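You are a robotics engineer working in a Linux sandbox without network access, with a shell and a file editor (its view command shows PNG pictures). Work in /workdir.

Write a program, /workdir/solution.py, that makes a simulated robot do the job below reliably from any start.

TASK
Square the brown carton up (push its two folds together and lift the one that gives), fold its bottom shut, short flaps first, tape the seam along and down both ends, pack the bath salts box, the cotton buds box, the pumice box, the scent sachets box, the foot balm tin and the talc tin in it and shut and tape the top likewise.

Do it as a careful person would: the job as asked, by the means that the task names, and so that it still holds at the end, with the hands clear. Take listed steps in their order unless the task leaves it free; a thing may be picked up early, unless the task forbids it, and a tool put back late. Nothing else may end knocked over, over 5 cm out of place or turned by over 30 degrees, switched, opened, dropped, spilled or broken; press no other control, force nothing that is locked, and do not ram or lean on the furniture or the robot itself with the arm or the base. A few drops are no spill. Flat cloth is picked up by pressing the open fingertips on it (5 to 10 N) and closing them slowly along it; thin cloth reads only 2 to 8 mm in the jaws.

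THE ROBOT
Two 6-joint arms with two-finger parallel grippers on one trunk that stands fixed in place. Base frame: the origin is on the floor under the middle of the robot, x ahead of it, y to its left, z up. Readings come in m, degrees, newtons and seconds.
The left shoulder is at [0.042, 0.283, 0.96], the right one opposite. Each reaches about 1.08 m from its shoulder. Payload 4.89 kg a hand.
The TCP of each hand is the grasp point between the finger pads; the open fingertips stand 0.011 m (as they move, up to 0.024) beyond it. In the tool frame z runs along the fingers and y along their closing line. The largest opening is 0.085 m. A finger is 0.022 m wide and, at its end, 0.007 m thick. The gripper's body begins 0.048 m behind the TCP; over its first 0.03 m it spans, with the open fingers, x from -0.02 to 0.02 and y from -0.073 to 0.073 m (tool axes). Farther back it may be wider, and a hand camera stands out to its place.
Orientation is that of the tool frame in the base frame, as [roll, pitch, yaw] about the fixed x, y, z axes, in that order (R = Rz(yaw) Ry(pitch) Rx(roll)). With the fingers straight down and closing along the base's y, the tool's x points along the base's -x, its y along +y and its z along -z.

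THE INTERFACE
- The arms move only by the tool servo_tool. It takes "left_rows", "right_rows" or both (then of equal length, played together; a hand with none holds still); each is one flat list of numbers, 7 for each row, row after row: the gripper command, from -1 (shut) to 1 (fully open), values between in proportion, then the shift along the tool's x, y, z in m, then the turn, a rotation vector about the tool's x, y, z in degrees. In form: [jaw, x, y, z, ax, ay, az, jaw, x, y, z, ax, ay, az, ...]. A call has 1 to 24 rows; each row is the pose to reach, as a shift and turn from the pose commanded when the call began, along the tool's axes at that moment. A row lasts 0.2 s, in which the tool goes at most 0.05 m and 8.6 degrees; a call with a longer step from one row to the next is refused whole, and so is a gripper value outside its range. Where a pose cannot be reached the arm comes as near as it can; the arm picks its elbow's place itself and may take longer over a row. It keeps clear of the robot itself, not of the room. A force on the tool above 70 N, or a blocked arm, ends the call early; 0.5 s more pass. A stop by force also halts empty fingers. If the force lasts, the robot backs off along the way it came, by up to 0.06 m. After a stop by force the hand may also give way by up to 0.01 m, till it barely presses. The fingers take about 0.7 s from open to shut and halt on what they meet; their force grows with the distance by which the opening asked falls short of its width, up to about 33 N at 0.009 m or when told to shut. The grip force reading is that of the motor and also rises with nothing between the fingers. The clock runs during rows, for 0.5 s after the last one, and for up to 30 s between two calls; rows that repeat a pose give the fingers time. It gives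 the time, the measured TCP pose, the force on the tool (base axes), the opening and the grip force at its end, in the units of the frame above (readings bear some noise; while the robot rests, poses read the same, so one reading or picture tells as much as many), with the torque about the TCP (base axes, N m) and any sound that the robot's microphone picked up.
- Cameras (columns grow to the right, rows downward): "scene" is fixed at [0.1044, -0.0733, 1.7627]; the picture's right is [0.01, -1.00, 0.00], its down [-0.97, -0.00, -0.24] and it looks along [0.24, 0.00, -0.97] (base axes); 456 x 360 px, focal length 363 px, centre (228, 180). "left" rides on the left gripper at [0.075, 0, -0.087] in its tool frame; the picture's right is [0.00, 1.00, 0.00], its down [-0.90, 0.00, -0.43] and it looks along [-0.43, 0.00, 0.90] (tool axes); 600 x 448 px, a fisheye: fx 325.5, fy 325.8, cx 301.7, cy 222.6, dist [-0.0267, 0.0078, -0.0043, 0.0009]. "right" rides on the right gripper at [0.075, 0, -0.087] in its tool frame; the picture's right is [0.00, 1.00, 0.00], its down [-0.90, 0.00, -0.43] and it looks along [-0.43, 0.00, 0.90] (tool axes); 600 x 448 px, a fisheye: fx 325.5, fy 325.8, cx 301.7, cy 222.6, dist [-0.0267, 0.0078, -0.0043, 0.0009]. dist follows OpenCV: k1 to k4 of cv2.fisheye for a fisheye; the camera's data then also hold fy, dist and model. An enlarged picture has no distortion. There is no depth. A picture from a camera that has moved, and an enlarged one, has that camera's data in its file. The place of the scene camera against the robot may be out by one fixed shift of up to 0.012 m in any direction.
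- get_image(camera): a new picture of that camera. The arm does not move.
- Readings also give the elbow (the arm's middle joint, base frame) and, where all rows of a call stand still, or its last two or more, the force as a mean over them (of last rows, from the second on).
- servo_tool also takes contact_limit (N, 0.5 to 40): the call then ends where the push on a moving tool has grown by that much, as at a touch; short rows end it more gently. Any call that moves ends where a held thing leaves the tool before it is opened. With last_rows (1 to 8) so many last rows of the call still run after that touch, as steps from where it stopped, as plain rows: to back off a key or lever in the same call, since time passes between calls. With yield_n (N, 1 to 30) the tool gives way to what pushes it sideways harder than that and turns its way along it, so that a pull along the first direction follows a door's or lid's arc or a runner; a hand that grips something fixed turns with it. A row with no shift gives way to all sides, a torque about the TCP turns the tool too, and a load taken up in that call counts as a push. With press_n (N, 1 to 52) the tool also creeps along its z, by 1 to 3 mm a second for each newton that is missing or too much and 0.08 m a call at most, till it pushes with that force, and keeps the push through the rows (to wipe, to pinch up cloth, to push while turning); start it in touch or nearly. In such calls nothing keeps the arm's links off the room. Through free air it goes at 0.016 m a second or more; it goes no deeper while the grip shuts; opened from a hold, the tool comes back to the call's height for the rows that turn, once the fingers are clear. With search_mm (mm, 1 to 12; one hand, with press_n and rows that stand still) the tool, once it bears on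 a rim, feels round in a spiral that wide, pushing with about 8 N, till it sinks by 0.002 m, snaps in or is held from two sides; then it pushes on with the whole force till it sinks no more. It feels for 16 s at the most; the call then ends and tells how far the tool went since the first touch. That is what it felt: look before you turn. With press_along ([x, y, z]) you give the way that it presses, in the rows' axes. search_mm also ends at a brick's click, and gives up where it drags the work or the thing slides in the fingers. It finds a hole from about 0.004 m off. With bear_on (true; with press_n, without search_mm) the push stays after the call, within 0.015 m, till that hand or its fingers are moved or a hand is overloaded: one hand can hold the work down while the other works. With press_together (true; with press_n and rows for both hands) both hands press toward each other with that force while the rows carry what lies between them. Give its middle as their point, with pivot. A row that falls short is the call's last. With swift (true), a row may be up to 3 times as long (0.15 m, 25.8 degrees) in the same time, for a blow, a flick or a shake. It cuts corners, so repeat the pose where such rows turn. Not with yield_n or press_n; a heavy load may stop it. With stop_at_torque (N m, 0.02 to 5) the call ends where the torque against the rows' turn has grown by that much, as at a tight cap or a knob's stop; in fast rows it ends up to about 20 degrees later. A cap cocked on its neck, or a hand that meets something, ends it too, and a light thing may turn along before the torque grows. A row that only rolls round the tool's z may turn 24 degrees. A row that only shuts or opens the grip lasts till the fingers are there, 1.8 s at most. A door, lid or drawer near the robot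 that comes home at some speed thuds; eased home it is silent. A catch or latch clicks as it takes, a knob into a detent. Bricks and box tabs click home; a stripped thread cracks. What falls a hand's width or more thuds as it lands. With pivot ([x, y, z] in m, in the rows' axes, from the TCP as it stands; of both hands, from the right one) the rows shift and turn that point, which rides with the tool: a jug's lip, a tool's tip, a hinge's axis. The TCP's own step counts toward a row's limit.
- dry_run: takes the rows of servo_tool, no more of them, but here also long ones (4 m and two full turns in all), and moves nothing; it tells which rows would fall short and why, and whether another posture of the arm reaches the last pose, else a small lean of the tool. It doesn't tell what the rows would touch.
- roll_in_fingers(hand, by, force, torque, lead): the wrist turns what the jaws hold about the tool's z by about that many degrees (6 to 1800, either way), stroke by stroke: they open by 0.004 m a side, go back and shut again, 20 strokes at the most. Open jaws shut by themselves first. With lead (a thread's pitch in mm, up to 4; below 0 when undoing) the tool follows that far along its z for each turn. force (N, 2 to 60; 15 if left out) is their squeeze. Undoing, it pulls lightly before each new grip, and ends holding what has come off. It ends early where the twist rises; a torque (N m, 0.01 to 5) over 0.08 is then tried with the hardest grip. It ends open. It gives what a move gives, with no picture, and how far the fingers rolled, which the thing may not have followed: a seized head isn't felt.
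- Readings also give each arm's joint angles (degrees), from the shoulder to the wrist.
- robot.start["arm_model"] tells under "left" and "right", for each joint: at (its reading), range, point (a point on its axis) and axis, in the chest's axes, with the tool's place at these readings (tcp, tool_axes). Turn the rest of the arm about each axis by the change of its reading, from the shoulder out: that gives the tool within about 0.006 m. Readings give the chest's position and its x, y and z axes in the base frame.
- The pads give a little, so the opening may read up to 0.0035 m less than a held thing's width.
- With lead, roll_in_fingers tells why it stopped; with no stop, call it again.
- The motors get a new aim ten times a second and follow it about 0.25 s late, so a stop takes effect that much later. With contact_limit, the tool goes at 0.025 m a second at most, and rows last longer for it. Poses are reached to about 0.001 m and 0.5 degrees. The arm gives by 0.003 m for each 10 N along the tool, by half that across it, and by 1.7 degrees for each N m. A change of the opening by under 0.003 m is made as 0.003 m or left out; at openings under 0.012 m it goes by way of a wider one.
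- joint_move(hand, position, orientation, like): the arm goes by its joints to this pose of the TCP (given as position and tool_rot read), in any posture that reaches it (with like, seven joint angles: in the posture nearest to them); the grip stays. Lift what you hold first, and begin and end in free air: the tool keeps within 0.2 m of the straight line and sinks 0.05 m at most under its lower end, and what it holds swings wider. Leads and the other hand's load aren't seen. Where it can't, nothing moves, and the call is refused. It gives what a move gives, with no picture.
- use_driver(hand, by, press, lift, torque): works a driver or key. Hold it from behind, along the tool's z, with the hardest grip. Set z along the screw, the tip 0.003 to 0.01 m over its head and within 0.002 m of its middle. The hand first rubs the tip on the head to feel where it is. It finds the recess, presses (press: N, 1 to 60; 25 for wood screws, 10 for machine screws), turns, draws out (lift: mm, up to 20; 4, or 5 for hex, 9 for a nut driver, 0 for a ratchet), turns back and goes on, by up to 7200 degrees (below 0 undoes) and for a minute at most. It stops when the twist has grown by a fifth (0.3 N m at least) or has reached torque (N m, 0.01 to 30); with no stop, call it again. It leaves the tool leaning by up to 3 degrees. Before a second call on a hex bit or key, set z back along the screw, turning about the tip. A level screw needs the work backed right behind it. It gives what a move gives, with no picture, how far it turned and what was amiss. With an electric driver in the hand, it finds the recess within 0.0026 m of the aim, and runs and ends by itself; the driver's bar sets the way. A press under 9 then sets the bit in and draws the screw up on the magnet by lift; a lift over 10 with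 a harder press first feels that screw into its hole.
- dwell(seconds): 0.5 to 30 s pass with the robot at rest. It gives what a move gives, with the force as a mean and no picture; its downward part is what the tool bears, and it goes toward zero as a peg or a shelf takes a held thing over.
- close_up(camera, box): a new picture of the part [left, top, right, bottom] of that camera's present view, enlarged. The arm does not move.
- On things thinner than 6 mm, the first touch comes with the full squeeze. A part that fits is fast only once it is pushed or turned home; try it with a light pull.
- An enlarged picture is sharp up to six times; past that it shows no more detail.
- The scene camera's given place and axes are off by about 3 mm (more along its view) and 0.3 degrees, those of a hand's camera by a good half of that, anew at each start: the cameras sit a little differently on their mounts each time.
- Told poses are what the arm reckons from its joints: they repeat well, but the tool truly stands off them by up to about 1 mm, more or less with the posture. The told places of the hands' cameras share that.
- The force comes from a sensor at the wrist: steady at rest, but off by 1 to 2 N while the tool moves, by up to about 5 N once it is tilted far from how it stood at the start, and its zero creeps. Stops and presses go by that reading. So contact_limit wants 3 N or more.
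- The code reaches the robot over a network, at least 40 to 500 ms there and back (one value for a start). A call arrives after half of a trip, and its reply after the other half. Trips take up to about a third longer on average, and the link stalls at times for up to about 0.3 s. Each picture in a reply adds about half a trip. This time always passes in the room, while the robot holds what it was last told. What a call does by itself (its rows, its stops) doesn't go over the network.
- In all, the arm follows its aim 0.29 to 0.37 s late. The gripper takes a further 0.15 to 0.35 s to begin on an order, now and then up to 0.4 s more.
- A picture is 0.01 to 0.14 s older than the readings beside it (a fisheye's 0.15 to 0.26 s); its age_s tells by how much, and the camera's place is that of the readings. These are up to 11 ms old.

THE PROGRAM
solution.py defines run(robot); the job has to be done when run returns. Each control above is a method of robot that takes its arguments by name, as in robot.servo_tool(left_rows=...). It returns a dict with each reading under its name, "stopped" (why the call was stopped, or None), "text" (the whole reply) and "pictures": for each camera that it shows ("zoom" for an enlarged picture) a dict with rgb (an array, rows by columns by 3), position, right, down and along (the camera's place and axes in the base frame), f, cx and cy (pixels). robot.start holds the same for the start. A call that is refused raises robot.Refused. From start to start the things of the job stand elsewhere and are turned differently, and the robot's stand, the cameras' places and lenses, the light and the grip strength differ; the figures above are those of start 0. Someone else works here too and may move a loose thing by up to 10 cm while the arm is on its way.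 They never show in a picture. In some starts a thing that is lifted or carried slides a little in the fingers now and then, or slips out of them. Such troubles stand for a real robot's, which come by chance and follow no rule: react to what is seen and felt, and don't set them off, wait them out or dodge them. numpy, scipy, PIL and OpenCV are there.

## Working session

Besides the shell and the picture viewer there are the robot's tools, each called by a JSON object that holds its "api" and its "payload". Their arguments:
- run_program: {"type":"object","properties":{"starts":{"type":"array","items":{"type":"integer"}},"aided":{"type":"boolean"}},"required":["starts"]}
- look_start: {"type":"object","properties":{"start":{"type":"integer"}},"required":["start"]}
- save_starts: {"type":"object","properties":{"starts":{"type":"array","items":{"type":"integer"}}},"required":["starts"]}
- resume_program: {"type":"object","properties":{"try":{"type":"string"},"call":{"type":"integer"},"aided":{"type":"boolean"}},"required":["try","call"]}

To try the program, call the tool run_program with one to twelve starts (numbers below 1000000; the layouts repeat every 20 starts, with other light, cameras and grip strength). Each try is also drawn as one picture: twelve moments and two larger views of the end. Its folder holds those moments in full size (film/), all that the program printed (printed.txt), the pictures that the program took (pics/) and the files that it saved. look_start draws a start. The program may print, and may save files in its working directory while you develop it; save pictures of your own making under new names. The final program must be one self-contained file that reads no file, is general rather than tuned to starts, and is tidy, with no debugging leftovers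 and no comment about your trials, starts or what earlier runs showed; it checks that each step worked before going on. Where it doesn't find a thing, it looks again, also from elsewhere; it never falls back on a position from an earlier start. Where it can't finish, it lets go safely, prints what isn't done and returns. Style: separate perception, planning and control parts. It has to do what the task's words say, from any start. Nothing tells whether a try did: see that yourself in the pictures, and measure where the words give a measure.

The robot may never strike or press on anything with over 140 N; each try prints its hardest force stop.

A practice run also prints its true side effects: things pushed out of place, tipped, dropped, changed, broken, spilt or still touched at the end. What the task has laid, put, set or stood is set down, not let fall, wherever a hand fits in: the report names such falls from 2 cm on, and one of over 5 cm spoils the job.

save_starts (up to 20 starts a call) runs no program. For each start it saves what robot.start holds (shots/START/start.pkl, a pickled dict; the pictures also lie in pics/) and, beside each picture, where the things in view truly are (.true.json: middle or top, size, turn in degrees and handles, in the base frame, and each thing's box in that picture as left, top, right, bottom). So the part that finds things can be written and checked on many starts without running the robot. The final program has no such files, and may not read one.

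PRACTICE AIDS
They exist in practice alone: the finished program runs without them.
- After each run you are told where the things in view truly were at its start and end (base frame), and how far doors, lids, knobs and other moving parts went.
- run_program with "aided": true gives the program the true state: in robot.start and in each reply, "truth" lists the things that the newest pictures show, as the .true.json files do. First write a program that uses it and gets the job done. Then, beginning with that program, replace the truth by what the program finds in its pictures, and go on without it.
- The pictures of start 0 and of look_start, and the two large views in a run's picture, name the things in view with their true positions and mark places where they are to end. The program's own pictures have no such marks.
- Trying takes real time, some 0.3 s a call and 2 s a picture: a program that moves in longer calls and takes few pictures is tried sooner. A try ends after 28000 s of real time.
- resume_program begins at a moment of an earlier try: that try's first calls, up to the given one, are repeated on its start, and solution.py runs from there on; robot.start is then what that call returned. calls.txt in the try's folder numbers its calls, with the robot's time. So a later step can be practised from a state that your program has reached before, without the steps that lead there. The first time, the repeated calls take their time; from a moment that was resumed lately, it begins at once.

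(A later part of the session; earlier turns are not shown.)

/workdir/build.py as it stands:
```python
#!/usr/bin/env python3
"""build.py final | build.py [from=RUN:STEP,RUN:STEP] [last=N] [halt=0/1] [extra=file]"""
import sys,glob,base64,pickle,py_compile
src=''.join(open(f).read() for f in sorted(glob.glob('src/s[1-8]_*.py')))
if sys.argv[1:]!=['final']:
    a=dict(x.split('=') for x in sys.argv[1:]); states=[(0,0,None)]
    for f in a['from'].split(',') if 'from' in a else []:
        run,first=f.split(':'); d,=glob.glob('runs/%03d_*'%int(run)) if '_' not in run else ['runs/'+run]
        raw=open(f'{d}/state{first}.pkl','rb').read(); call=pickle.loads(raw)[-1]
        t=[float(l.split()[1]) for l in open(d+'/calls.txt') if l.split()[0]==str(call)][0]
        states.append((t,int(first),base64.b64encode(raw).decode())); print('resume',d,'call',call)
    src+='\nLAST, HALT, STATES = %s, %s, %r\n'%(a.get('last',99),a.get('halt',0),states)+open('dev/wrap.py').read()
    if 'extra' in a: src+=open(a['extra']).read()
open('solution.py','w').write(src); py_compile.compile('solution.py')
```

{"api": "run_program", "payload": {"starts": [0,7,3], "aided": true}}

```text
start 0: the program ran to its end; ended at 25 s after 12 calls; force stops 0; side effects: none; picture: runs/057_start0/film.png
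truly, at the start (base frame, m): brown carton middle [0.395, 0.16, 0.75], turned -90.0 degrees; bath salts box middle [0.402, -0.156, 0.766], turned 8.0 degrees; brown carton inside top [0.35, 0.16, 0.826], turned -90.0 degrees; cotton buds box middle [0.517, -0.175, 0.764], turned -55.0 degrees; pumice box middle [0.257, -0.283, 0.762], turned -91.0 degrees; scent sachets box middle [0.416, -0.312, 0.763], turned -7.0 degrees; foot balm tin middle [0.334, -0.293, 0.763], turned -70.0 degrees; talc tin middle [0.291, -0.203, 0.767], turned 19.0 degrees; brown carton left top flap middle [0.48, 0.195, 0.756], turned to 0.0 degrees (shut 90.0, open 0.0); brown carton front top flap middle [0.484, 0.16, 0.75], turned to 0.0 degrees (shut 90.0, open 0.0); carton leaflet middle [0.724, -0.064, 0.873], turned -88.0 degrees; brown carton back top flap middle [0.484, 0.01, 0.759], turned to 0.0 degrees (shut 90.0, open 0.0); brown carton left wall middle [0.395, 0.195, 0.756], turned to 2.0 degrees (shut 90.0, open 0.0); packing board middle [0.405, 0.095, 0.744], turned -90.0 degrees; brown carton right top flap middle [0.48, -0.025, 0.752], turned to -0.0 degrees (shut 90.0, open 0.0); red tape gun middle [0.406, 0.422, 0.777], turned -2.0 degrees
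truly, at the end (base frame, m): brown carton middle [0.395, 0.16, 0.75], turned -90.0 degrees; bath salts box middle [0.402, -0.156, 0.766], turned 8.0 degrees; brown carton inside top [0.35, 0.16, 0.826], turned -90.0 degrees; cotton buds box middle [0.517, -0.175, 0.764], turned -55.0 degrees; pumice box middle [0.257, -0.283, 0.762], turned -91.0 degrees; scent sachets box middle [0.416, -0.312, 0.763], turned -7.0 degrees; foot balm tin middle [0.334, -0.293, 0.763], turned -70.0 degrees; talc tin middle [0.291, -0.203, 0.767], turned 19.0 degrees; red tape gun middle [0.406, 0.422, 0.777], turned -2.0 degrees; brown carton right bottom flap middle [0.31, -0.025, 0.752], turned to -0.0 degrees (shut 90.0, open 0.0); brown carton right wall middle [0.395, -0.025, 0.752], turned to 2.0 degrees (shut 90.0, open 0.0); brown carton back bottom flap middle [0.306, 0.01, 0.759], turned to 0.0 degrees (shut 90.0, open 0.0); brown carton back wall middle [0.395, 0.01, 0.759], turned to 178.0 degrees (shut 90.0, open 0.0); brown carton back top flap middle [0.484, 0.01, 0.759], turned to 0.0 degrees (shut 90.0, open 0.0)
truly, parts that move: brown carton left top flap turns from 90 (shut) to 0 (open) degrees: 0 at the start, 0 to 0 on the way, 0 at the end; brown carton front top flap turns from 90 (shut) to 0 (open) degrees: 0 at the start, 0 to 0 on the way, 0 at the end; brown carton back top flap turns from 90 (shut) to 0 (open) degrees: 0 at the start, 0 to 0 on the way, 0 at the end; brown carton left wall turns from 90 (shut) to 0 (open) degrees: 2 at the start, 2 to 2 on the way, 2 at the end; brown carton right top flap turns from 90 (shut) to 0 (open) degrees: -0 at the start, -0 to -0 on the way, -0 at the end; brown carton left bottom flap turns from 90 (shut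) to 0 (open) degrees: 0 at the start, 0 to 0 on the way, 0 at the end; brown carton front bottom flap turns from 90 (shut) to 0 (open) degrees: 0 at the start, 0 to 0 on the way, 0 at the end; brown carton right wall turns from 90 (shut) to 0 (open) degrees: 2 at the start, 2 to 2 on the way, 2 at the end

start 7: the program ran to its end; ended at 21 s after 12 calls; force stops 0; side effects: none; picture: runs/057_start7/film.png
truly, at the start (base frame, m): bath salts box middle [0.609, -0.262, 0.766], turned -36.0 degrees; brown carton inside top [0.821, 0.183, 0.826], turned -135.0 degrees; cotton buds box middle [0.721, -0.166, 0.764], turned -162.0 degrees; pumice box middle [0.555, -0.166, 0.762], turned -135.0 degrees; scent sachets box middle [0.62, -0.104, 0.763], turned 43.0 degrees; foot balm tin middle [0.452, -0.105, 0.763], turned -150.0 degrees; talc tin middle [0.514, -0.025, 0.767], turned -125.0 degrees; carton leaflet middle [0.898, -0.279, 0.873], turned -136.0 degrees; brown carton right top flap middle [0.781, -0.039, 0.752], turned to -0.0 degrees (shut 90.0, open 0.0); brown carton back top flap middle [0.809, -0.017, 0.759], turned to 0.0 degrees (shut 90.0, open 0.0); brown carton right wall middle [0.721, 0.021, 0.752], turned to 2.0 degrees (shut 90.0, open 0.0); brown carton back wall middle [0.746, 0.046, 0.759], turned to 178.0 degrees (shut 90.0, open 0.0); brown carton left bottom flap middle [0.817, 0.237, 0.756], turned to 0.0 degrees (shut 90.0, open 0.0); brown carton front bottom flap middle [0.789, 0.215, 0.75], turned to 0.0 degrees (shut 90.0, open 0.0); brown carton right bottom flap middle [0.661, 0.081, 0.752], turned to -0.0 degrees (shut 90.0, open 0.0); brown carton back bottom flap middle [0.683, 0.109, 0.759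], turned to 0.0 degrees (shut 90.0, open 0.0)
truly, at the end (base frame, m): brown carton middle [0.852, 0.152, 0.75], turned -135.0 degrees; bath salts box middle [0.609, -0.262, 0.766], turned -36.0 degrees; brown carton inside top [0.821, 0.183, 0.826], turned -135.0 degrees; cotton buds box middle [0.721, -0.166, 0.764], turned -162.0 degrees; pumice box middle [0.555, -0.166, 0.762], turned -135.0 degrees; scent sachets box middle [0.62, -0.104, 0.763], turned 43.0 degrees; foot balm tin middle [0.452, -0.105, 0.763], turned -150.0 degrees; talc tin middle [0.514, -0.025, 0.767], turned -125.0 degrees; red tape gun middle [1.045, 0.329, 0.777], turned -47.0 degrees; brown carton back bottom flap middle [0.683, 0.109, 0.759], turned to 0.0 degrees (shut 90.0, open 0.0); brown carton back wall middle [0.746, 0.046, 0.759], turned to 178.0 degrees (shut 90.0, open 0.0); brown carton left bottom flap middle [0.817, 0.237, 0.756], turned to 0.0 degrees (shut 90.0, open 0.0); brown carton back top flap middle [0.809, -0.017, 0.759], turned to 0.0 degrees (shut 90.0, open 0.0); brown carton front bottom flap middle [0.789, 0.215, 0.75], turned to 0.0 degrees (shut 90.0, open 0.0); brown carton left wall middle [0.877, 0.177, 0.756], turned to 2.0 degrees (shut 90.0, open 0.0); packing board middle [0.813, 0.099, 0.744], turned -135.0 degrees
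truly, parts that move: brown carton right top flap turns from 90 (shut) to 0 (open) degrees: -0 at the start, -0 to -0 on the way, -0 at the end; brown carton back top flap turns from 90 (shut) to 0 (open) degrees: 0 at the start, 0 to 0 on the way, 0 at the end; brown carton right wall turns from 90 (shut) to 0 (open) degrees: 2 at the start, 2 to 2 on the way, 2 at the end; brown carton back wall turns from 90 (shut) to 0 (open) degrees: 178 at the start, 178 to 178 on the way, 178 at the end; brown carton left bottom flap turns from 90 (shut) to 0 (open) degrees: 0 at the start, 0 to 0 on the way, 0 at the end; brown carton front bottom flap turns from 90 (shut) to 0 (open) degrees: 0 at the start, 0 to 0 on the way, 0 at the end; brown carton right bottom flap turns from 90 (shut) to 0 (open) degrees: -0 at the start, -0 to -0 on the way, -0 at the end; brown carton back bottom flap turns from 90 (shut) to 0 (open) degrees: 0 at the start, 0 to 0 on the way, 0 at the end

start 3: the program ran to its end; ended at 23 s after 13 calls; force stops 0; side effects: none; picture: runs/057_start3/film.png
truly, at the start (base frame, m): brown carton middle [0.434, 0.177, 0.75], turned 78.0 degrees; bath salts box middle [0.449, -0.197, 0.766], turned 78.0 degrees; brown carton inside top [0.478, 0.168, 0.826], turned 78.0 degrees; cotton buds box middle [0.56, -0.063, 0.764], turned -90.0 degrees; pumice box middle [0.364, -0.115, 0.762], turned 131.0 degrees; scent sachets box middle [0.447, -0.004, 0.763], turned 41.0 degrees; foot balm tin middle [0.356, -0.213, 0.763], turned 165.0 degrees; talc tin middle [0.34, -0.031, 0.767], turned -25.0 degrees; brown carton back bottom flap middle [0.552, 0.305, 0.759], turned to 0.0 degrees (shut 90.0, open 0.0); brown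 carton back wall middle [0.465, 0.324, 0.759], turned to 178.0 degrees (shut 90.0, open 0.0); brown carton front bottom flap middle [0.521, 0.158, 0.75], turned to 0.0 degrees (shut 90.0, open 0.0); brown carton left bottom flap middle [0.51, 0.125, 0.756], turned to 0.0 degrees (shut 90.0, open 0.0); packing board middle [0.455, 0.195, 0.744], turned -90.0 degrees; carton leaflet middle [0.751, -0.001, 0.873], turned -88.0 degrees; red tape gun middle [0.457, 0.522, 0.777], turned -2.0 degrees; brown carton back top flap middle [0.379, 0.342, 0.759], turned to 0.0 degrees (shut 90.0, open 0.0)
truly, at the end (base frame, m): brown carton middle [0.434, 0.177, 0.75], turned 78.0 degrees; bath salts box middle [0.449, -0.197, 0.766], turned 78.0 degrees; brown carton inside top [0.478, 0.168, 0.826], turned 78.0 degrees; cotton buds box middle [0.56, -0.063, 0.764], turned -90.0 degrees; pumice box middle [0.364, -0.115, 0.762], turned 131.0 degrees; scent sachets box middle [0.447, -0.004, 0.763], turned 41.0 degrees; foot balm tin middle [0.356, -0.213, 0.763], turned 165.0 degrees; talc tin middle [0.34, -0.031, 0.767], turned -25.0 degrees; brown carton front top flap middle [0.347, 0.196, 0.75], turned to 0.0 degrees (shut 90.0, open 0.0); brown carton left top flap middle [0.344, 0.16, 0.756], turned to 0.0 degrees (shut 90.0, open 0.0); brown carton left wall middle [0.427, 0.143, 0.756], turned to 2.0 degrees (shut 90.0, open 0.0); brown carton back top flap middle [0.379, 0.342, 0.759], turned to 0.0 degrees (shut 90.0, open 0.0); packing board middle [0.455, 0.195, 0.744], turned -90.0 degrees; brown carton back wall middle [0.465, 0.324, 0.759], turned to 178.0 degrees (shut 90.0, open 0.0); brown carton front bottom flap middle [0.521, 0.158, 0.75], turned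 to 0.0 degrees (shut 90.0, open 0.0); brown carton left bottom flap middle [0.51, 0.125, 0.756], turned to 0.0 degrees (shut 90.0, open 0.0)
truly, parts that move: brown carton back bottom flap turns from 90 (shut) to 0 (open) degrees: 0 at the start, 0 to 0 on the way, 0 at the end; brown carton back wall turns from 90 (shut) to 0 (open) degrees: 178 at the start, 178 to 178 on the way, 178 at the end; brown carton front bottom flap turns from 90 (shut) to 0 (open) degrees: 0 at the start, 0 to 0 on the way, 0 at the end; brown carton left bottom flap turns from 90 (shut) to 0 (open) degrees: 0 at the start, 0 to 0 on the way, 0 at the end; brown carton back top flap turns from 90 (shut) to 0 (open) degrees: 0 at the start, 0 to 0 on the way, 0 at the end; brown carton left wall turns from 90 (shut) to 0 (open) degrees: 2 at the start, 2 to 2 on the way, 2 at the end; brown carton left top flap turns from 90 (shut) to 0 (open) degrees: 0 at the start, 0 to 0 on the way, 0 at the end; brown carton front top flap turns from 90 (shut) to 0 (open) degrees: 0 at the start, 0 to 0 on the way, 0 at the end
```

```bash
cd /workdir; for s in 0 7 3; do cut -c1-150 runs/057_start$s/log.txt; done; ./build.py final; tail -5 solution.py; grep -c "" solution.py
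```

```text
0 0 === STEP 0
1 2 survey/survey l z1120 e0.4 F[ 0.4 -0.2 -0.7] T[0.3 0.5 0. ] o85.0 g0 r z1120 e0.4 F[ 0.  -0.4 -0.4] T[0.6 0.1 0.1] o85.0 g0
3 6 search_flat sup 0.00 flat carton [ 110. -590.] 0.0 (0.0s)
3 6 find_board sup 0.00 board [ -70. -540.] -102.0 (0.1s)
6 12 search_flat sup 0.75 flat carton [394.3  86.8] 89.8 (0.2s)
6 12 find_board sup 0.58 board [407.4  96.9] -0.2 (0.4s)
12 24 search_flat sup 0.84 flat carton [393.4  84.1] 90.5 (0.3s)
12 24 search sup 0.84 merit 8.37 up 1.00 flat carton [393.4  84.1] 90.5 (0.3s)
12 24 search sup 0.72 merit 4.30 up 1.00 tape gun [404.4 419.8] -2.2 err [-1.6 -2.2] -0.2 (2.6s)
12 24 search sup 0.80 merit 1.53 up 1.00 bath salts box [ 399.1 -156.8] 8.8 err [-2.9 -0.8] 0.8 (0.4s)
12 24 search sup 0.88 merit 1.49 up 1.00 cotton buds box [ 514.  -177.1] 123.6 err [-3.  -2.1] -1.4 (0.4s)
12 24 search sup 0.90 merit 0.50 up 1.00 pumice box [ 257.8 -281.5] 91.6 err [0.8 1.5] 2.6 (0.3s)
12 24 search sup 0.95 merit 1.74 up 1.00 scent sachets box [ 414.5 -312. ] 172.3 err [-1.5 -0. ] -0.7 (0.4s)
12 24 search sup 0.91 merit 1.14 up 1.00 foot balm tin [ 332.8 -293.1] -0.4 err [-1.2 -0.1] 69.6 (0.3s)
12 24 search sup 0.95 merit 0.93 up 1.00 talc tin [ 291.2 -204.3] -2.0 err [ 0.2 -1.3] -21.0 (0.3s)
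12 24 === STEP 1
12 24 halted
0 0 === STEP 0
1 2 survey/survey l z1120 e0.5 F[-0.1 -0.1 -0.6] T[ 0.2 -0.2 -0.1] o85.0 g0 r z1120 e0.4 F[ 0.4  0.5 -0.3] T[-0.8  0.5 -0.2] o85.0 g0
3 6 search_flat sup 0.00 flat carton [ 110. -590.] 0.0 (0.0s)
3 6 find_board sup 0.00 board [ -70. -540.] -102.0 (0.1s)
6 10 search_flat sup 0.91 flat carton [798.5  97.4] 44.9 (0.2s)
6 10 find_board sup 0.59 board [814.8 100.3] -44.9 (0.4s)
12 20 search_flat sup 0.82 flat carton [796.5  99.4] 44.9 (0.3s)
12 20 search sup 0.82 merit 6.83 up 1.00 flat carton [796.5  99.4] 44.9 (0.3s)
12 20 search sup 0.84 merit 3.43 up 1.00 tape gun [1042.   327.1] -47.7 err [-3.  -1.9] -0.7 (1.9s)
12 20 search sup 0.92 merit 1.78 up 1.00 bath salts box [ 610.8 -256.6] 144.4 err [1.8 5.4] 0.4 (0.4s)
12 20 search sup 0.91 merit 1.58 up 1.00 cotton buds box [ 720.4 -161.6] 18.8 err [-0.6  4.4] 0.8 (0.4s)
12 20 search sup 0.88 merit 1.58 up 1.00 pumice box [ 556.3 -161.6] 45.1 err [1.3 4.4] 0.1 (0.4s)
12 20 search sup 0.98 merit 1.61 up 1.00 scent sachets box [620.7 -99.9] 42.5 err [0.7 4.1] -0.5 (0.4s)
12 20 search sup 0.97 merit 0.93 up 1.00 foot balm tin [ 455.6 -101.4] -1.5 err [3.6 3.6] -31.5 (0.3s)
12 20 search sup 0.95 merit 0.95 up 1.00 talc tin [516.9 -21.8] 0.9 err [2.9 3.2] -54.1 (0.3s)
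12 20 === STEP 1
12 20 halted
0 0 === STEP 0
1 1 survey/survey l z1120 e0.9 F[ 0.3  0.5 -0.3] T[-0.8  0.4  0.2] o85.0 g0 r z1120 e0.3 F[-0.4 -0.2 -0.4] T[ 0.4 -0.5  0. ] o85.0 g0
3 4 search_flat sup 0.00 flat carton [ 110. -590.] 0.0 (0.0s)
3 4 find_board sup 0.00 board [ -70. -540.] -102.0 (0.1s)
6 9 search_flat sup 0.98 flat carton [450.1 252. ] 77.9 (0.2s)
6 9 find_board sup 0.85 board [455.3 191.9] 0.0 (0.4s)
13 23 search_flat sup 0.84 flat carton [450.3 251.8] 77.9 (0.3s)
13 23 search sup 0.84 merit 5.97 up 1.00 flat carton [450.3 251.8] 77.9 (0.3s)
13 23 search sup 0.94 merit 2.89 up 1.00 tape gun [455.3 520.7] -2.3 err [-1.7 -1.3] -0.3 (1.8s)
13 23 search sup 0.94 merit 1.65 up 1.00 bath salts box [ 450.8 -197.4] 78.5 err [ 1.8 -0.4] 0.5 (0.4s)
13 23 search sup 0.83 merit 1.14 up 1.00 cotton buds box [562.1 -63. ] 90.1 err [2.1 0. ] 0.1 (0.3s)
13 23 search sup 0.94 merit 1.16 up 1.00 pumice box [ 365.2 -116.6] 130.6 err [ 1.2 -1.6] -0.4 (0.4s)
13 23 search sup 0.98 merit 1.52 up 1.00 scent sachets box [448.   -4.2] 41.2 err [ 1.  -0.2] 0.2 (0.4s)
13 23 search sup 0.97 merit 0.89 up 1.00 foot balm tin [ 357.2 -213. ] 0.9 err [1.2 0. ] 15.9 (0.3s)
13 23 search sup 0.94 merit 0.91 up 1.00 talc tin [339.8 -30.7] -4.2 err [-0.2  0.3] 20.8 (0.3s)
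13 23 === STEP 1
13 23 halted
        return place


def run(robot):
    Job(robot).run()
2343
```

{"api": "run_program", "payload": {"starts": [82,83,84,85,86,88,89,90,91,92,93,94], "aided": false}}

```text
start 82: the program ran to its end; ended at 1375 s after 500 calls; force stops 0; side effects: none; picture: runs/058_start82/film.png
truly, at the start (base frame, m): bath salts box middle [0.484, -0.267, 0.766], turned -39.0 degrees; brown carton inside top [0.679, 0.183, 0.826], turned -135.0 degrees; cotton buds box middle [0.564, -0.158, 0.764], turned -135.0 degrees; pumice box middle [0.414, -0.166, 0.762], turned -135.0 degrees; scent sachets box middle [0.49, -0.09, 0.763], turned -135.0 degrees; foot balm tin middle [0.328, -0.047, 0.763], turned 80.0 degrees; talc tin middle [0.381, 0.025, 0.767], turned 13.0 degrees; brown carton left bottom flap middle [0.675, 0.237, 0.756], turned to 0.0 degrees (shut 90.0, open 0.0); brown carton front bottom flap middle [0.648, 0.215, 0.75], turned to 0.0 degrees (shut 90.0, open 0.0); brown carton left wall middle [0.736, 0.177, 0.756], turned to 2.0 degrees (shut 90.0, open 0.0); carton leaflet middle [0.769, -0.246, 0.873], turned -142.0 degrees; brown carton right top flap middle [0.64, -0.039, 0.752], turned to -0.0 degrees (shut 90.0, open 0.0); red tape gun middle [0.904, 0.329, 0.777], turned -47.0 degrees; brown carton back top flap middle [0.667, -0.017, 0.759], turned to 0.0 degrees (shut 90.0, open 0.0); brown carton right wall middle [0.58, 0.021, 0.752], turned to 2.0 degrees (shut 90.0, open 0.0); brown carton back bottom flap middle [0.542, 0.109, 0.759], turned to 0.0 degrees (shut 90.0, open 0.0)
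truly, at the end (base frame, m): brown carton middle [0.714, 0.074, 0.8], turned -128.0 degrees
truly, parts that move: brown carton left bottom flap turns from 90 (shut) to 0 (open) degrees: 0 at the start, 0 to 134.8 on the way, 89.7 at the end; brown carton front bottom flap turns from 90 (shut) to 0 (open) degrees: 0 at the start, 0 to 90.3 on the way, 90 at the end; brown carton left wall turns from 90 (shut) to 0 (open) degrees: 2 at the start, 2 to 127 on the way, 87.8 at the end; brown carton right top flap turns from 90 (shut) to 0 (open) degrees: -0 at the start, -0 to 107.9 on the way, 89.9 at the end; brown carton back top flap turns from 90 (shut) to 0 (open) degrees: 0 at the start, 0 to 90.3 on the way, 90.2 at the end; brown carton right wall turns from 90 (shut) to 0 (open) degrees: 2 at the start, 2 to 89.4 on the way, 87.8 at the end; brown carton back bottom flap turns from 90 (shut) to 0 (open) degrees: 0 at the start, 0 to 90.3 on the way, 90 at the end; brown carton back wall turns from 90 (shut) to 0 (open) degrees: 178 at the start, 53 to 178 on the way, 92.2 at the end

start 83: the program ran to its end; ended at 1248 s after 445 calls; force stops 0; side effects: none; picture: runs/058_start83/film.png
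truly, at the start (base frame, m): brown carton middle [0.434, 0.177, 0.75], turned 78.0 degrees; bath salts box middle [0.449, -0.197, 0.766], turned 78.0 degrees; brown carton inside top [0.478, 0.168, 0.826], turned 78.0 degrees; cotton buds box middle [0.56, -0.063, 0.764], turned -90.0 degrees; pumice box middle [0.364, -0.115, 0.762], turned 131.0 degrees; scent sachets box middle [0.447, -0.004, 0.763], turned 41.0 degrees; foot balm tin middle [0.356, -0.213, 0.763], turned 165.0 degrees; talc tin middle [0.34, -0.031, 0.767], turned -25.0 degrees; brown carton back bottom flap middle [0.552, 0.305, 0.759], turned to 0.0 degrees (shut 90.0, open 0.0); carton leaflet middle [0.751, -0.001, 0.873], turned -88.0 degrees; red tape gun middle [0.456, 0.522, 0.777], turned -2.0 degrees; brown carton back wall middle [0.465, 0.324, 0.759], turned to 178.0 degrees (shut 90.0, open 0.0); brown carton back top flap middle [0.378, 0.342, 0.759], turned to 0.0 degrees (shut 90.0, open 0.0); brown carton front bottom flap middle [0.521, 0.159, 0.75], turned to 0.0 degrees (shut 90.0, open 0.0); packing board middle [0.455, 0.195, 0.744], turned -90.0 degrees; brown carton left bottom flap middle [0.51, 0.125, 0.756], turned to 0.0 degrees (shut 90.0, open 0.0)
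truly, at the end (base frame, m): brown carton middle [0.415, 0.193, 0.8], turned 59.0 degrees
truly, parts that move: brown carton back bottom flap turns from 90 (shut) to 0 (open) degrees: 0 at the start, 0 to 90.3 on the way, 90 at the end; brown carton back wall turns from 90 (shut) to 0 (open) degrees: 178 at the start, 53.4 to 178 on the way, 92.2 at the end; brown carton back top flap turns from 90 (shut) to 0 (open) degrees: 0 at the start, -0.3 to 90.3 on the way, 90.2 at the end; brown carton front bottom flap turns from 90 (shut) to 0 (open) degrees: 0 at the start, 0 to 90.3 on the way, 90 at the end; brown carton left bottom flap turns from 90 (shut) to 0 (open) degrees: 0 at the start, 0 to 140.2 on the way, 89.7 at the end; brown carton right wall turns from 90 (shut) to 0 (open) degrees: 2 at the start, 2 to 90.4 on the way, 87.8 at the end; brown carton right top flap turns from 90 (shut) to 0 (open) degrees: -0 at the start, -0 to 109.4 on the way, 89.9 at the end; brown carton left top flap turns from 90 (shut) to 0 (open) degrees: 0 at the start, 0 to 108.4 on the way, 89.9 at the end

start 84: the program ran to its end; ended at 1171 s after 431 calls; force stops 0; side effects: none; picture: runs/058_start84/film.png
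truly, at the start (base frame, m): brown carton middle [0.545, 0.26, 0.75], turned -90.0 degrees; bath salts box middle [0.421, -0.182, 0.766], turned -122.0 degrees; brown carton inside top [0.5, 0.26, 0.826], turned -90.0 degrees; cotton buds box middle [0.66, -0.063, 0.764], turned -90.0 degrees; pumice box middle [0.752, -0.21, 0.759], turned 4.0 degrees; scent sachets box middle [0.575, -0.073, 0.763], turned -54.0 degrees; foot balm tin middle [0.536, -0.159, 0.763], turned 0.0 degrees; talc tin middle [0.421, -0.085, 0.767], turned -34.0 degrees; red tape gun middle [0.557, 0.522, 0.777], turned -2.0 degrees; brown carton left top flap middle [0.63, 0.295, 0.756], turned to 0.0 degrees (shut 90.0, open 0.0); brown carton front top flap middle [0.634, 0.26, 0.75], turned to 0.0 degrees (shut 90.0, open 0.0); brown carton left wall middle [0.545, 0.295, 0.756], turned to 2.0 degrees (shut 90.0, open 0.0); brown carton right wall middle [0.545, 0.075, 0.752], turned to 2.0 degrees (shut 90.0, open 0.0); brown carton right top flap middle [0.63, 0.075, 0.752], turned to -0.0 degrees (shut 90.0, open 0.0); brown carton right bottom flap middle [0.46, 0.075, 0.752], turned to -0.0 degrees (shut 90.0, open 0.0); brown carton back wall middle [0.545, 0.11, 0.759], turned to 178.0 degrees (shut 90.0, open 0.0)
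truly, at the end (base frame, m): brown carton middle [0.564, 0.172, 0.8], turned -113.0 degrees
truly, parts that move: brown carton left top flap turns from 90 (shut) to 0 (open) degrees: 0 at the start, 0 to 107.6 on the way, 89.9 at the end; brown carton front top flap turns from 90 (shut) to 0 (open) degrees: 0 at the start, -4 to 90.3 on the way, 90.3 at the end; brown carton left wall turns from 90 (shut) to 0 (open) degrees: 2 at the start, 2 to 127.1 on the way, 87.8 at the end; brown carton right wall turns from 90 (shut) to 0 (open) degrees: 2 at the start, 2 to 127.1 on the way, 87.8 at the end; brown carton right top flap turns from 90 (shut) to 0 (open) degrees: -0 at the start, -0 to 107.8 on the way, 89.9 at the end; brown carton right bottom flap turns from 90 (shut) to 0 (open) degrees: -0 at the start, -0 to 139 on the way, 89.7 at the end; brown carton back wall turns from 90 (shut) to 0 (open) degrees: 178 at the start, 52.9 to 178 on the way, 92.2 at the end; brown carton left bottom flap turns from 90 (shut) to 0 (open) degrees: 0 at the start, 0 to 140.9 on the way, 89.7 at the end

start 85: the program ran to its end; ended at 1081 s after 402 calls; force stops 0; side effects: none; picture: runs/058_start85/film.png
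truly, at the start (base frame, m): brown carton middle [0.444, 0.254, 0.75], turned -90.0 degrees; bath salts box middle [0.525, -0.189, 0.766], turned -170.0 degrees; brown carton inside top [0.4, 0.255, 0.826], turned -90.0 degrees; cotton buds box middle [0.557, -0.069, 0.764], turned -90.0 degrees; pumice box middle [0.43, -0.219, 0.762], turned 6.0 degrees; scent sachets box middle [0.437, -0.064, 0.763], turned 82.0 degrees; foot balm tin middle [0.399, -0.153, 0.763], turned 80.0 degrees; talc tin middle [0.367, -0.079, 0.767], turned -113.0 degrees; red tape gun middle [0.458, 0.516, 0.777], turned -2.0 degrees; brown carton left top flap middle [0.53, 0.289, 0.756], turned to 0.0 degrees (shut 90.0, open 0.0); brown carton left wall middle [0.445, 0.29, 0.756], turned to 2.0 degrees (shut 90.0, open 0.0); brown carton front top flap middle [0.533, 0.254, 0.75], turned to 0.0 degrees (shut 90.0, open 0.0); brown carton right top flap middle [0.528, 0.069, 0.752], turned to -0.0 degrees (shut 90.0, open 0.0); carton leaflet middle [0.771, 0.047, 0.873], turned -97.0 degrees; brown carton back top flap middle [0.532, 0.104, 0.759], turned to 0.0 degrees (shut 90.0, open 0.0); brown carton right wall middle [0.443, 0.069, 0.752], turned to 2.0 degrees (shut 90.0, open 0.0)
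truly, at the end (base frame, m): brown carton middle [0.559, 0.218, 0.8], turned -103.0 degrees
truly, parts that move: brown carton left top flap turns from 90 (shut) to 0 (open) degrees: 0 at the start, 0 to 108.4 on the way, 89.9 at the end; brown carton left wall turns from 90 (shut) to 0 (open) degrees: 2 at the start, 2 to 127 on the way, 88.3 at the end; brown carton front top flap turns from 90 (shut) to 0 (open) degrees: 0 at the start, -0.8 to 90.3 on the way, 90.2 at the end; brown carton right top flap turns from 90 (shut) to 0 (open) degrees: -0 at the start, -0 to 108.2 on the way, 89.9 at the end; brown carton back top flap turns from 90 (shut) to 0 (open) degrees: 0 at the start, -1.5 to 90.3 on the way, 90.2 at the end; brown carton right wall turns from 90 (shut) to 0 (open) degrees: 2 at the start, 2 to 127 on the way, 88.3 at the end; brown carton left bottom flap turns from 90 (shut) to 0 (open) degrees: 0 at the start, 0 to 138.5 on the way, 89.7 at the end; brown carton front bottom flap turns from 90 (shut) to 0 (open) degrees: 0 at the start, 0 to 90.3 on the way, 90 at the end

start 86: the program ran to its end; ended at 1130 s after 450 calls; force stops 0; side effects: none; picture: runs/058_start86/film.png
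truly, at the start (base frame, m): bath salts box middle [0.469, -0.231, 0.766], turned -136.0 degrees; brown carton inside top [0.672, 0.185, 0.826], turned -136.0 degrees; cotton buds box middle [0.528, -0.156, 0.764], turned 157.0 degrees; pumice box middle [0.409, -0.111, 0.762], turned 133.0 degrees; scent sachets box middle [0.477, -0.084, 0.763], turned -136.0 degrees; foot balm tin middle [0.301, -0.061, 0.763], turned -108.0 degrees; talc tin middle [0.43, 0.003, 0.767], turned 89.0 degrees; brown carton left bottom flap middle [0.669, 0.239, 0.756], turned to 0.0 degrees (shut 90.0, open 0.0); brown carton back top flap middle [0.656, -0.015, 0.759], turned to 0.0 degrees (shut 90.0, open 0.0); carton leaflet middle [0.776, -0.24, 0.873], turned -136.0 degrees; brown carton front bottom flap middle [0.641, 0.217, 0.75], turned to 0.0 degrees (shut 90.0, open 0.0); brown carton right wall middle [0.569, 0.025, 0.752], turned to 2.0 degrees (shut 90.0, open 0.0); brown carton back wall middle [0.595, 0.049, 0.759], turned to 178.0 degrees (shut 90.0, open 0.0); brown carton back bottom flap middle [0.533, 0.113, 0.759], turned to 0.0 degrees (shut 90.0, open 0.0); brown carton right bottom flap middle [0.51, 0.086, 0.752], turned to -0.0 degrees (shut 90.0, open 0.0); brown carton left wall middle [0.728, 0.178, 0.756], turned to 2.0 degrees (shut 90.0, open 0.0)
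truly, at the end (base frame, m): brown carton middle [0.712, -0.001, 0.8], turned -137.0 degrees
truly, parts that move: brown carton left bottom flap turns from 90 (shut) to 0 (open) degrees: 0 at the start, 0 to 137.1 on the way, 89.7 at the end; brown carton back top flap turns from 90 (shut) to 0 (open) degrees: 0 at the start, 0 to 90.3 on the way, 90.2 at the end; brown carton front bottom flap turns from 90 (shut) to 0 (open) degrees: 0 at the start, 0 to 90.3 on the way, 90 at the end; brown carton right wall turns from 90 (shut) to 0 (open) degrees: 2 at the start, 2 to 91.2 on the way, 88.1 at the end; brown carton back wall turns from 90 (shut) to 0 (open) degrees: 178 at the start, 52.6 to 178 on the way, 91.9 at the end; brown carton back bottom flap turns from 90 (shut) to 0 (open) degrees: 0 at the start, 0 to 90.3 on the way, 90 at the end; brown carton right bottom flap turns from 90 (shut) to 0 (open) degrees: -0 at the start, -0 to 142.5 on the way, 89.7 at the end; brown carton left wall turns from 90 (shut) to 0 (open) degrees: 2 at the start, 2 to 127.4 on the way, 88.1 at the end

start 88: the program ran to its end; ended at 1047 s after 425 calls; force stops 0; side effects: none; picture: runs/058_start88/film.png
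truly, at the start (base frame, m): brown carton middle [0.445, 0.26, 0.75], turned -90.0 degrees; bath salts box middle [0.56, -0.175, 0.766], turned -90.0 degrees; brown carton inside top [0.4, 0.26, 0.826], turned -90.0 degrees; cotton buds box middle [0.586, -0.091, 0.764], turned -16.0 degrees; pumice box middle [0.441, -0.165, 0.762], turned -19.0 degrees; scent sachets box middle [0.443, -0.041, 0.763], turned 87.0 degrees; foot balm tin middle [0.336, -0.14, 0.763], turned -166.0 degrees; talc tin middle [0.319, -0.063, 0.767], turned 115.0 degrees; carton leaflet middle [0.745, 0.04, 0.873], turned -92.0 degrees; brown carton left top flap middle [0.53, 0.295, 0.756], turned to 0.0 degrees (shut 90.0, open 0.0); red tape gun middle [0.457, 0.522, 0.777], turned -2.0 degrees; brown carton front top flap middle [0.534, 0.26, 0.75], turned to 0.0 degrees (shut 90.0, open 0.0); brown carton left wall middle [0.445, 0.295, 0.756], turned to 2.0 degrees (shut 90.0, open 0.0); brown carton right top flap middle [0.53, 0.075, 0.752], turned to -0.0 degrees (shut 90.0, open 0.0); brown carton back top flap middle [0.534, 0.11, 0.759], turned to 0.0 degrees (shut 90.0, open 0.0); brown carton right wall middle [0.445, 0.075, 0.752], turned to 2.0 degrees (shut 90.0, open 0.0)
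truly, at the end (base frame, m): brown carton middle [0.521, 0.082, 0.8], turned -120.0 degrees
truly, parts that move: brown carton left top flap turns from 90 (shut) to 0 (open) degrees: 0 at the start, 0 to 108.7 on the way, 89.9 at the end; brown carton front top flap turns from 90 (shut) to 0 (open) degrees: 0 at the start, -0.2 to 90.3 on the way, 90.3 at the end; brown carton left wall turns from 90 (shut) to 0 (open) degrees: 2 at the start, 2 to 127.3 on the way, 87.5 at the end; brown carton right top flap turns from 90 (shut) to 0 (open) degrees: -0 at the start, -0 to 107.4 on the way, 89.9 at the end; brown carton back top flap turns from 90 (shut) to 0 (open) degrees: 0 at the start, -1.9 to 90.3 on the way, 90.2 at the end; brown carton right wall turns from 90 (shut) to 0 (open) degrees: 2 at the start, 2 to 127.3 on the way, 87.5 at the end; brown carton left bottom flap turns from 90 (shut) to 0 (open) degrees: 0 at the start, 0 to 136.7 on the way, 89.7 at the end; brown carton front bottom flap turns from 90 (shut) to 0 (open) degrees: 0 at the start, -0.1 to 90.3 on the way, 90 at the end

start 89: the program ran to its end; ended at 1308 s after 507 calls; force stops 0; side effects: none; picture: runs/058_start89/film.png
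truly, at the start (base frame, m): brown carton middle [0.445, 0.31, 0.75], turned -90.0 degrees; bath salts box middle [0.593, -0.14, 0.766], turned -94.0 degrees; brown carton inside top [0.4, 0.31, 0.826], turned -90.0 degrees; cotton buds box middle [0.553, 0.015, 0.764], turned 14.0 degrees; pumice box middle [0.503, -0.125, 0.762], turned 130.0 degrees; scent sachets box middle [0.457, 0.002, 0.763], turned -81.0 degrees; foot balm tin middle [0.368, -0.151, 0.763], turned 144.0 degrees; talc tin middle [0.296, -0.069, 0.767], turned -173.0 degrees; brown carton right top flap middle [0.53, 0.125, 0.752], turned to -0.0 degrees (shut 90.0, open 0.0); carton leaflet middle [0.763, 0.105, 0.873], turned -97.0 degrees; brown carton back top flap middle [0.534, 0.16, 0.759], turned to 0.0 degrees (shut 90.0, open 0.0); brown carton right wall middle [0.445, 0.125, 0.752], turned to 2.0 degrees (shut 90.0, open 0.0); red tape gun middle [0.457, 0.572, 0.777], turned -2.0 degrees; brown carton left top flap middle [0.53, 0.345, 0.756], turned to 0.0 degrees (shut 90.0, open 0.0); brown carton back wall middle [0.445, 0.16, 0.759], turned to 178.0 degrees (shut 90.0, open 0.0); brown carton front top flap middle [0.534, 0.31, 0.75], turned to 0.0 degrees (shut 90.0, open 0.0)
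truly, at the end (base frame, m): brown carton middle [0.524, 0.09, 0.8], turned -120.0 degrees
truly, parts that move: brown carton right top flap turns from 90 (shut) to 0 (open) degrees: -0 at the start, -0 to 107.7 on the way, 89.9 at the end; brown carton back top flap turns from 90 (shut) to 0 (open) degrees: 0 at the start, -0.9 to 90.3 on the way, 90.2 at the end; brown carton right wall turns from 90 (shut) to 0 (open) degrees: 2 at the start, 2 to 126.7 on the way, 89.4 at the end; brown carton left top flap turns from 90 (shut) to 0 (open) degrees: 0 at the start, 0 to 108.6 on the way, 89.9 at the end; brown carton back wall turns from 90 (shut) to 0 (open) degrees: 178 at the start, 53.3 to 178 on the way, 90.6 at the end; brown carton front top flap turns from 90 (shut) to 0 (open) degrees: 0 at the start, -0.3 to 90.3 on the way, 90.2 at the end; brown carton left wall turns from 90 (shut) to 0 (open) degrees: 2 at the start, 2 to 126.7 on the way, 89.4 at the end; brown carton left bottom flap turns from 90 (shut) to 0 (open) degrees: 0 at the start, 0 to 136.9 on the way, 89.7 at the end

start 90: the program ran to its end; ended at 1680 s after 677 calls; force stops 0; side effects: none; picture: runs/058_start90/film.png
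truly, at the start (base frame, m): bath salts box middle [0.473, -0.216, 0.766], turned -43.0 degrees; brown carton inside top [0.674, 0.177, 0.826], turned -135.0 degrees; cotton buds box middle [0.556, -0.163, 0.764], turned -135.0 degrees; pumice box middle [0.406, -0.171, 0.762], turned -135.0 degrees; scent sachets box middle [0.489, -0.104, 0.763], turned -135.0 degrees; foot balm tin middle [0.348, -0.113, 0.763], turned -65.0 degrees; talc tin middle [0.367, -0.025, 0.767], turned -127.0 degrees; brown carton left bottom flap middle [0.67, 0.231, 0.756], turned to 0.0 degrees (shut 90.0, open 0.0); brown carton front bottom flap middle [0.643, 0.209, 0.75], turned to 0.0 degrees (shut 90.0, open 0.0); brown carton left wall middle [0.73, 0.17, 0.756], turned to 2.0 degrees (shut 90.0, open 0.0); packing board middle [0.666, 0.093, 0.744], turned -135.0 degrees; brown carton back bottom flap middle [0.536, 0.103, 0.759], turned to 0.0 degrees (shut 90.0, open 0.0); brown carton left top flap middle [0.79, 0.11, 0.756], turned to 0.0 degrees (shut 90.0, open 0.0); carton leaflet middle [0.794, -0.25, 0.873], turned -132.0 degrees; brown carton front top flap middle [0.767, 0.082, 0.75], turned to 0.0 degrees (shut 90.0, open 0.0); brown carton back wall middle [0.598, 0.04, 0.759], turned to 178.0 degrees (shut 90.0, open 0.0)
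truly, at the end (base frame, m): brown carton middle [0.73, 0.047, 0.8], turned -127.0 degrees
truly, parts that move: brown carton left bottom flap turns from 90 (shut) to 0 (open) degrees: 0 at the start, 0 to 138.1 on the way, 89.7 at the end; brown carton front bottom flap turns from 90 (shut) to 0 (open) degrees: 0 at the start, 0 to 90.3 on the way, 90 at the end; brown carton left wall turns from 90 (shut) to 0 (open) degrees: 2 at the start, 2 to 127.2 on the way, 87.4 at the end; brown carton back bottom flap turns from 90 (shut) to 0 (open) degrees: 0 at the start, 0 to 90.3 on the way, 90 at the end; brown carton left top flap turns from 90 (shut) to 0 (open) degrees: 0 at the start, 0 to 108.8 on the way, 90 at the end; brown carton front top flap turns from 90 (shut) to 0 (open) degrees: 0 at the start, -2.1 to 90.3 on the way, 90.3 at the end; brown carton back wall turns from 90 (shut) to 0 (open) degrees: 178 at the start, 52.8 to 178 on the way, 92.6 at the end; brown carton right top flap turns from 90 (shut) to 0 (open) degrees: -0 at the start, -0 to 107.5 on the way, 90 at the end

start 91: the program ran to its end; ended at 252 s after 135 calls; force stops 0; side effects: none; picture: runs/058_start91/film.png
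truly, at the start (base frame, m): brown carton middle [0.493, 0.252, 0.75], turned -90.0 degrees; bath salts box middle [0.611, -0.182, 0.766], turned -90.0 degrees; brown carton inside top [0.448, 0.252, 0.826], turned -90.0 degrees; cotton buds box middle [0.642, -0.088, 0.764], turned -172.0 degrees; pumice box middle [0.544, -0.204, 0.762], turned 79.0 degrees; scent sachets box middle [0.51, -0.075, 0.763], turned -90.0 degrees; foot balm tin middle [0.439, -0.196, 0.763], turned -57.0 degrees; talc tin middle [0.415, -0.046, 0.767], turned 51.0 degrees; brown carton left wall middle [0.493, 0.287, 0.756], turned to 2.0 degrees (shut 90.0, open 0.0); brown carton left top flap middle [0.578, 0.288, 0.756], turned to 0.0 degrees (shut 90.0, open 0.0); red tape gun middle [0.503, 0.514, 0.777], turned -2.0 degrees; brown carton front top flap middle [0.582, 0.253, 0.75], turned to 0.0 degrees (shut 90.0, open 0.0); brown carton left bottom flap middle [0.408, 0.287, 0.756], turned to 0.0 degrees (shut 90.0, open 0.0); brown carton right top flap middle [0.579, 0.068, 0.752], turned to -0.0 degrees (shut 90.0, open 0.0); brown carton right wall middle [0.494, 0.067, 0.752], turned to 2.0 degrees (shut 90.0, open 0.0); brown carton front bottom flap middle [0.404, 0.252, 0.75], turned to 0.0 degrees (shut 90.0, open 0.0)
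truly, at the end (base frame, m): brown carton middle [0.493, 0.252, 0.75], turned -90.0 degrees; bath salts box middle [0.611, -0.182, 0.766], turned -90.0 degrees; brown carton inside top [0.448, 0.252, 0.826], turned -90.0 degrees; cotton buds box middle [0.642, -0.088, 0.764], turned -172.0 degrees; pumice box middle [0.544, -0.204, 0.762], turned 79.0 degrees; scent sachets box middle [0.51, -0.075, 0.763], turned -90.0 degrees; foot balm tin middle [0.439, -0.196, 0.763], turned -57.0 degrees; talc tin middle [0.415, -0.046, 0.767], turned 51.0 degrees
truly, parts that move: brown carton left wall turns from 90 (shut) to 0 (open) degrees: 2 at the start, 2 to 2 on the way, 2 at the end; brown carton left top flap turns from 90 (shut) to 0 (open) degrees: 0 at the start, 0 to 0 on the way, 0 at the end; brown carton front top flap turns from 90 (shut) to 0 (open) degrees: 0 at the start, 0 to 0 on the way, 0 at the end; brown carton left bottom flap turns from 90 (shut) to 0 (open) degrees: 0 at the start, 0 to 0 on the way, 0 at the end; brown carton right top flap turns from 90 (shut) to 0 (open) degrees: -0 at the start, -0 to -0 on the way, -0 at the end; brown carton right wall turns from 90 (shut) to 0 (open) degrees: 2 at the start, 2 to 2 on the way, 2 at the end; brown carton front bottom flap turns from 90 (shut) to 0 (open) degrees: 0 at the start, 0 to 0 on the way, 0 at the end; brown carton back top flap turns from 90 (shut) to 0 (open) degrees: 0 at the start, 0 to 0 on the way, 0 at the end
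Stopped: the flat carton is not to be seen. Not done: find the things; square the carton up; turn its bottom up; fold the bottom's short flaps; fold the bottom's long flaps; tape the bottom; put the tape gun back; turn the carton upright; pack the goods; fold the top's short flaps; fold the top's long flaps; tape the top.
Not packed: bath salts box, cotton buds box, pumice box, scent sachets box, foot balm tin, talc tin.

start 92: the program ran to its end; ended at 1030 s after 435 calls; force stops 0; side effects: none; picture: runs/058_start92/film.png
truly, at the start (base frame, m): brown carton middle [0.395, 0.26, 0.75], turned -90.0 degrees; bath salts box middle [0.492, -0.158, 0.766], turned 6.0 degrees; brown carton inside top [0.35, 0.26, 0.826], turned -90.0 degrees; cotton buds box middle [0.542, -0.045, 0.764], turned 117.0 degrees; pumice box middle [0.41, -0.175, 0.762], turned -90.0 degrees; scent sachets box middle [0.431, -0.065, 0.763], turned -176.0 degrees; foot balm tin middle [0.26, -0.204, 0.763], turned -101.0 degrees; talc tin middle [0.266, -0.063, 0.767], turned 35.0 degrees; carton leaflet middle [0.736, 0.058, 0.873], turned -88.0 degrees; brown carton right top flap middle [0.48, 0.075, 0.752], turned to -0.0 degrees (shut 90.0, open 0.0); brown carton back top flap middle [0.484, 0.11, 0.759], turned to 0.0 degrees (shut 90.0, open 0.0); red tape gun middle [0.407, 0.522, 0.777], turned -2.0 degrees; brown carton right wall middle [0.395, 0.075, 0.752], turned to 2.0 degrees (shut 90.0, open 0.0); brown carton left top flap middle [0.48, 0.295, 0.756], turned to 0.0 degrees (shut 90.0, open 0.0); brown carton back wall middle [0.395, 0.11, 0.759], turned to 178.0 degrees (shut 90.0, open 0.0); brown carton front top flap middle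 [0.484, 0.26, 0.75], turned to 0.0 degrees (shut 90.0, open 0.0)
truly, at the end (base frame, m): brown carton middle [0.503, 0.081, 0.8], turned -120.0 degrees
truly, parts that move: brown carton right top flap turns from 90 (shut) to 0 (open) degrees: -0 at the start, -0 to 108.1 on the way, 89.9 at the end; brown carton back top flap turns from 90 (shut) to 0 (open) degrees: 0 at the start, -0.6 to 90.3 on the way, 90.2 at the end; brown carton right wall turns from 90 (shut) to 0 (open) degrees: 2 at the start, 2 to 126.9 on the way, 90.1 at the end; brown carton left top flap turns from 90 (shut) to 0 (open) degrees: 0 at the start, 0 to 109 on the way, 89.9 at the end; brown carton back wall turns from 90 (shut) to 0 (open) degrees: 178 at the start, 53.1 to 178 on the way, 89.9 at the end; brown carton front top flap turns from 90 (shut) to 0 (open) degrees: 0 at the start, 0 to 90.3 on the way, 90.3 at the end; brown carton left wall turns from 90 (shut) to 0 (open) degrees: 2 at the start, 2 to 126.9 on the way, 90.1 at the end; brown carton left bottom flap turns from 90 (shut) to 0 (open) degrees: 0 at the start, 0 to 138.7 on the way, 89.7 at the end

start 93: the program ran to its end; ended at 1180 s after 491 calls; force stops 0; side effects: none; picture: runs/058_start93/film.png
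truly, at the start (base frame, m): brown carton middle [0.379, 0.204, 0.75], turned -90.0 degrees; bath salts box middle [0.477, -0.196, 0.766], turned 2.0 degrees; brown carton inside top [0.335, 0.204, 0.826], turned -90.0 degrees; cotton buds box middle [0.446, -0.107, 0.764], turned -89.0 degrees; pumice box middle [0.374, -0.2, 0.762], turned -170.0 degrees; scent sachets box middle [0.316, -0.116, 0.763], turned -53.0 degrees; foot balm tin middle [0.352, -0.271, 0.763], turned 174.0 degrees; talc tin middle [0.233, -0.154, 0.767], turned -117.0 degrees; brown carton left top flap middle [0.464, 0.239, 0.756], turned to 0.0 degrees (shut 90.0, open 0.0); red tape gun middle [0.39, 0.465, 0.777], turned -2.0 degrees; brown carton front top flap middle [0.468, 0.204, 0.75], turned to 0.0 degrees (shut 90.0, open 0.0); brown carton left wall middle [0.379, 0.239, 0.756], turned to 2.0 degrees (shut 90.0, open 0.0); brown carton left bottom flap middle [0.294, 0.238, 0.756], turned to 0.0 degrees (shut 90.0, open 0.0); packing board middle [0.39, 0.139, 0.744], turned -90.0 degrees; brown carton front bottom flap middle [0.291, 0.203, 0.75], turned to 0.0 degrees (shut 90.0, open 0.0); brown carton back top flap middle [0.469, 0.054, 0.759], turned to 0.0 degrees (shut 90.0, open 0.0)
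truly, at the end (base frame, m): brown carton middle [0.489, 0.1, 0.8], turned -120.0 degrees
truly, parts that move: brown carton left top flap turns from 90 (shut) to 0 (open) degrees: 0 at the start, 0 to 109.7 on the way, 89.9 at the end; brown carton front top flap turns from 90 (shut) to 0 (open) degrees: 0 at the start, -3.4 to 90.3 on the way, 90.2 at the end; brown carton left wall turns from 90 (shut) to 0 (open) degrees: 2 at the start, 2 to 127.2 on the way, 89.8 at the end; brown carton left bottom flap turns from 90 (shut) to 0 (open) degrees: 0 at the start, 0 to 139.7 on the way, 89.7 at the end; brown carton front bottom flap turns from 90 (shut) to 0 (open) degrees: 0 at the start, -0.7 to 90.3 on the way, 90 at the end; brown carton back top flap turns from 90 (shut) to 0 (open) degrees: 0 at the start, 0 to 90.3 on the way, 90.2 at the end; brown carton right top flap turns from 90 (shut) to 0 (open) degrees: -0 at the start, -0 to 107.7 on the way, 89.9 at the end; brown carton right bottom flap turns from 90 (shut) to 0 (open) degrees: -0 at the start, -0 to 140.6 on the way, 89.7 at the end

start 94: the program ran to its end; ended at 956 s after 397 calls; force stops 0; side effects: none; picture: runs/058_start94/film.png
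truly, at the start (base frame, m): bath salts box middle [0.484, -0.237, 0.766], turned -135.0 degrees; brown carton inside top [0.679, 0.183, 0.826], turned -135.0 degrees; cotton buds box middle [0.586, -0.158, 0.764], turned 136.0 degrees; pumice box middle [0.38, -0.137, 0.762], turned -161.0 degrees; scent sachets box middle [0.498, -0.125, 0.763], turned -33.0 degrees; foot balm tin middle [0.299, -0.06, 0.763], turned -42.0 degrees; talc tin middle [0.41, 0.014, 0.767], turned 100.0 degrees; brown carton left bottom flap middle [0.675, 0.237, 0.756], turned to 0.0 degrees (shut 90.0, open 0.0); brown carton front bottom flap middle [0.648, 0.215, 0.75], turned to 0.0 degrees (shut 90.0, open 0.0); brown carton back bottom flap middle [0.542, 0.109, 0.759], turned to 0.0 degrees (shut 90.0, open 0.0); brown carton back top flap middle [0.667, -0.017, 0.759], turned to 0.0 degrees (shut 90.0, open 0.0); brown carton right wall middle [0.58, 0.021, 0.752], turned to 2.0 degrees (shut 90.0, open 0.0); brown carton left wall middle [0.736, 0.177, 0.756], turned to 2.0 degrees (shut 90.0, open 0.0); carton leaflet middle [0.775, -0.267, 0.873], turned -137.0 degrees; brown carton back wall middle [0.605, 0.046, 0.759], turned to 178.0 degrees (shut 90.0, open 0.0); brown carton right bottom flap middle [0.52, 0.081, 0.752], turned to -0.0 degrees (shut 90.0, open 0.0)
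truly, at the end (base frame, m): brown carton middle [0.737, 0.05, 0.8], turned -127.0 degrees
truly, parts that move: brown carton left bottom flap turns from 90 (shut) to 0 (open) degrees: 0 at the start, 0 to 138.3 on the way, 89.7 at the end; brown carton front bottom flap turns from 90 (shut) to 0 (open) degrees: 0 at the start, 0 to 90.3 on the way, 90 at the end; brown carton back bottom flap turns from 90 (shut) to 0 (open) degrees: 0 at the start, 0 to 90.3 on the way, 90 at the end; brown carton back top flap turns from 90 (shut) to 0 (open) degrees: 0 at the start, 0 to 90.3 on the way, 90.2 at the end; brown carton right wall turns from 90 (shut) to 0 (open) degrees: 2 at the start, 2 to 90.1 on the way, 88.1 at the end; brown carton left wall turns from 90 (shut) to 0 (open) degrees: 2 at the start, 2 to 127.5 on the way, 88.1 at the end; brown carton back wall turns from 90 (shut) to 0 (open) degrees: 178 at the start, 52.5 to 178 on the way, 91.9 at the end; brown carton right bottom flap turns from 90 (shut) to 0 (open) degrees: -0 at the start, -0 to 139.5 on the way, 89.7 at the end
```

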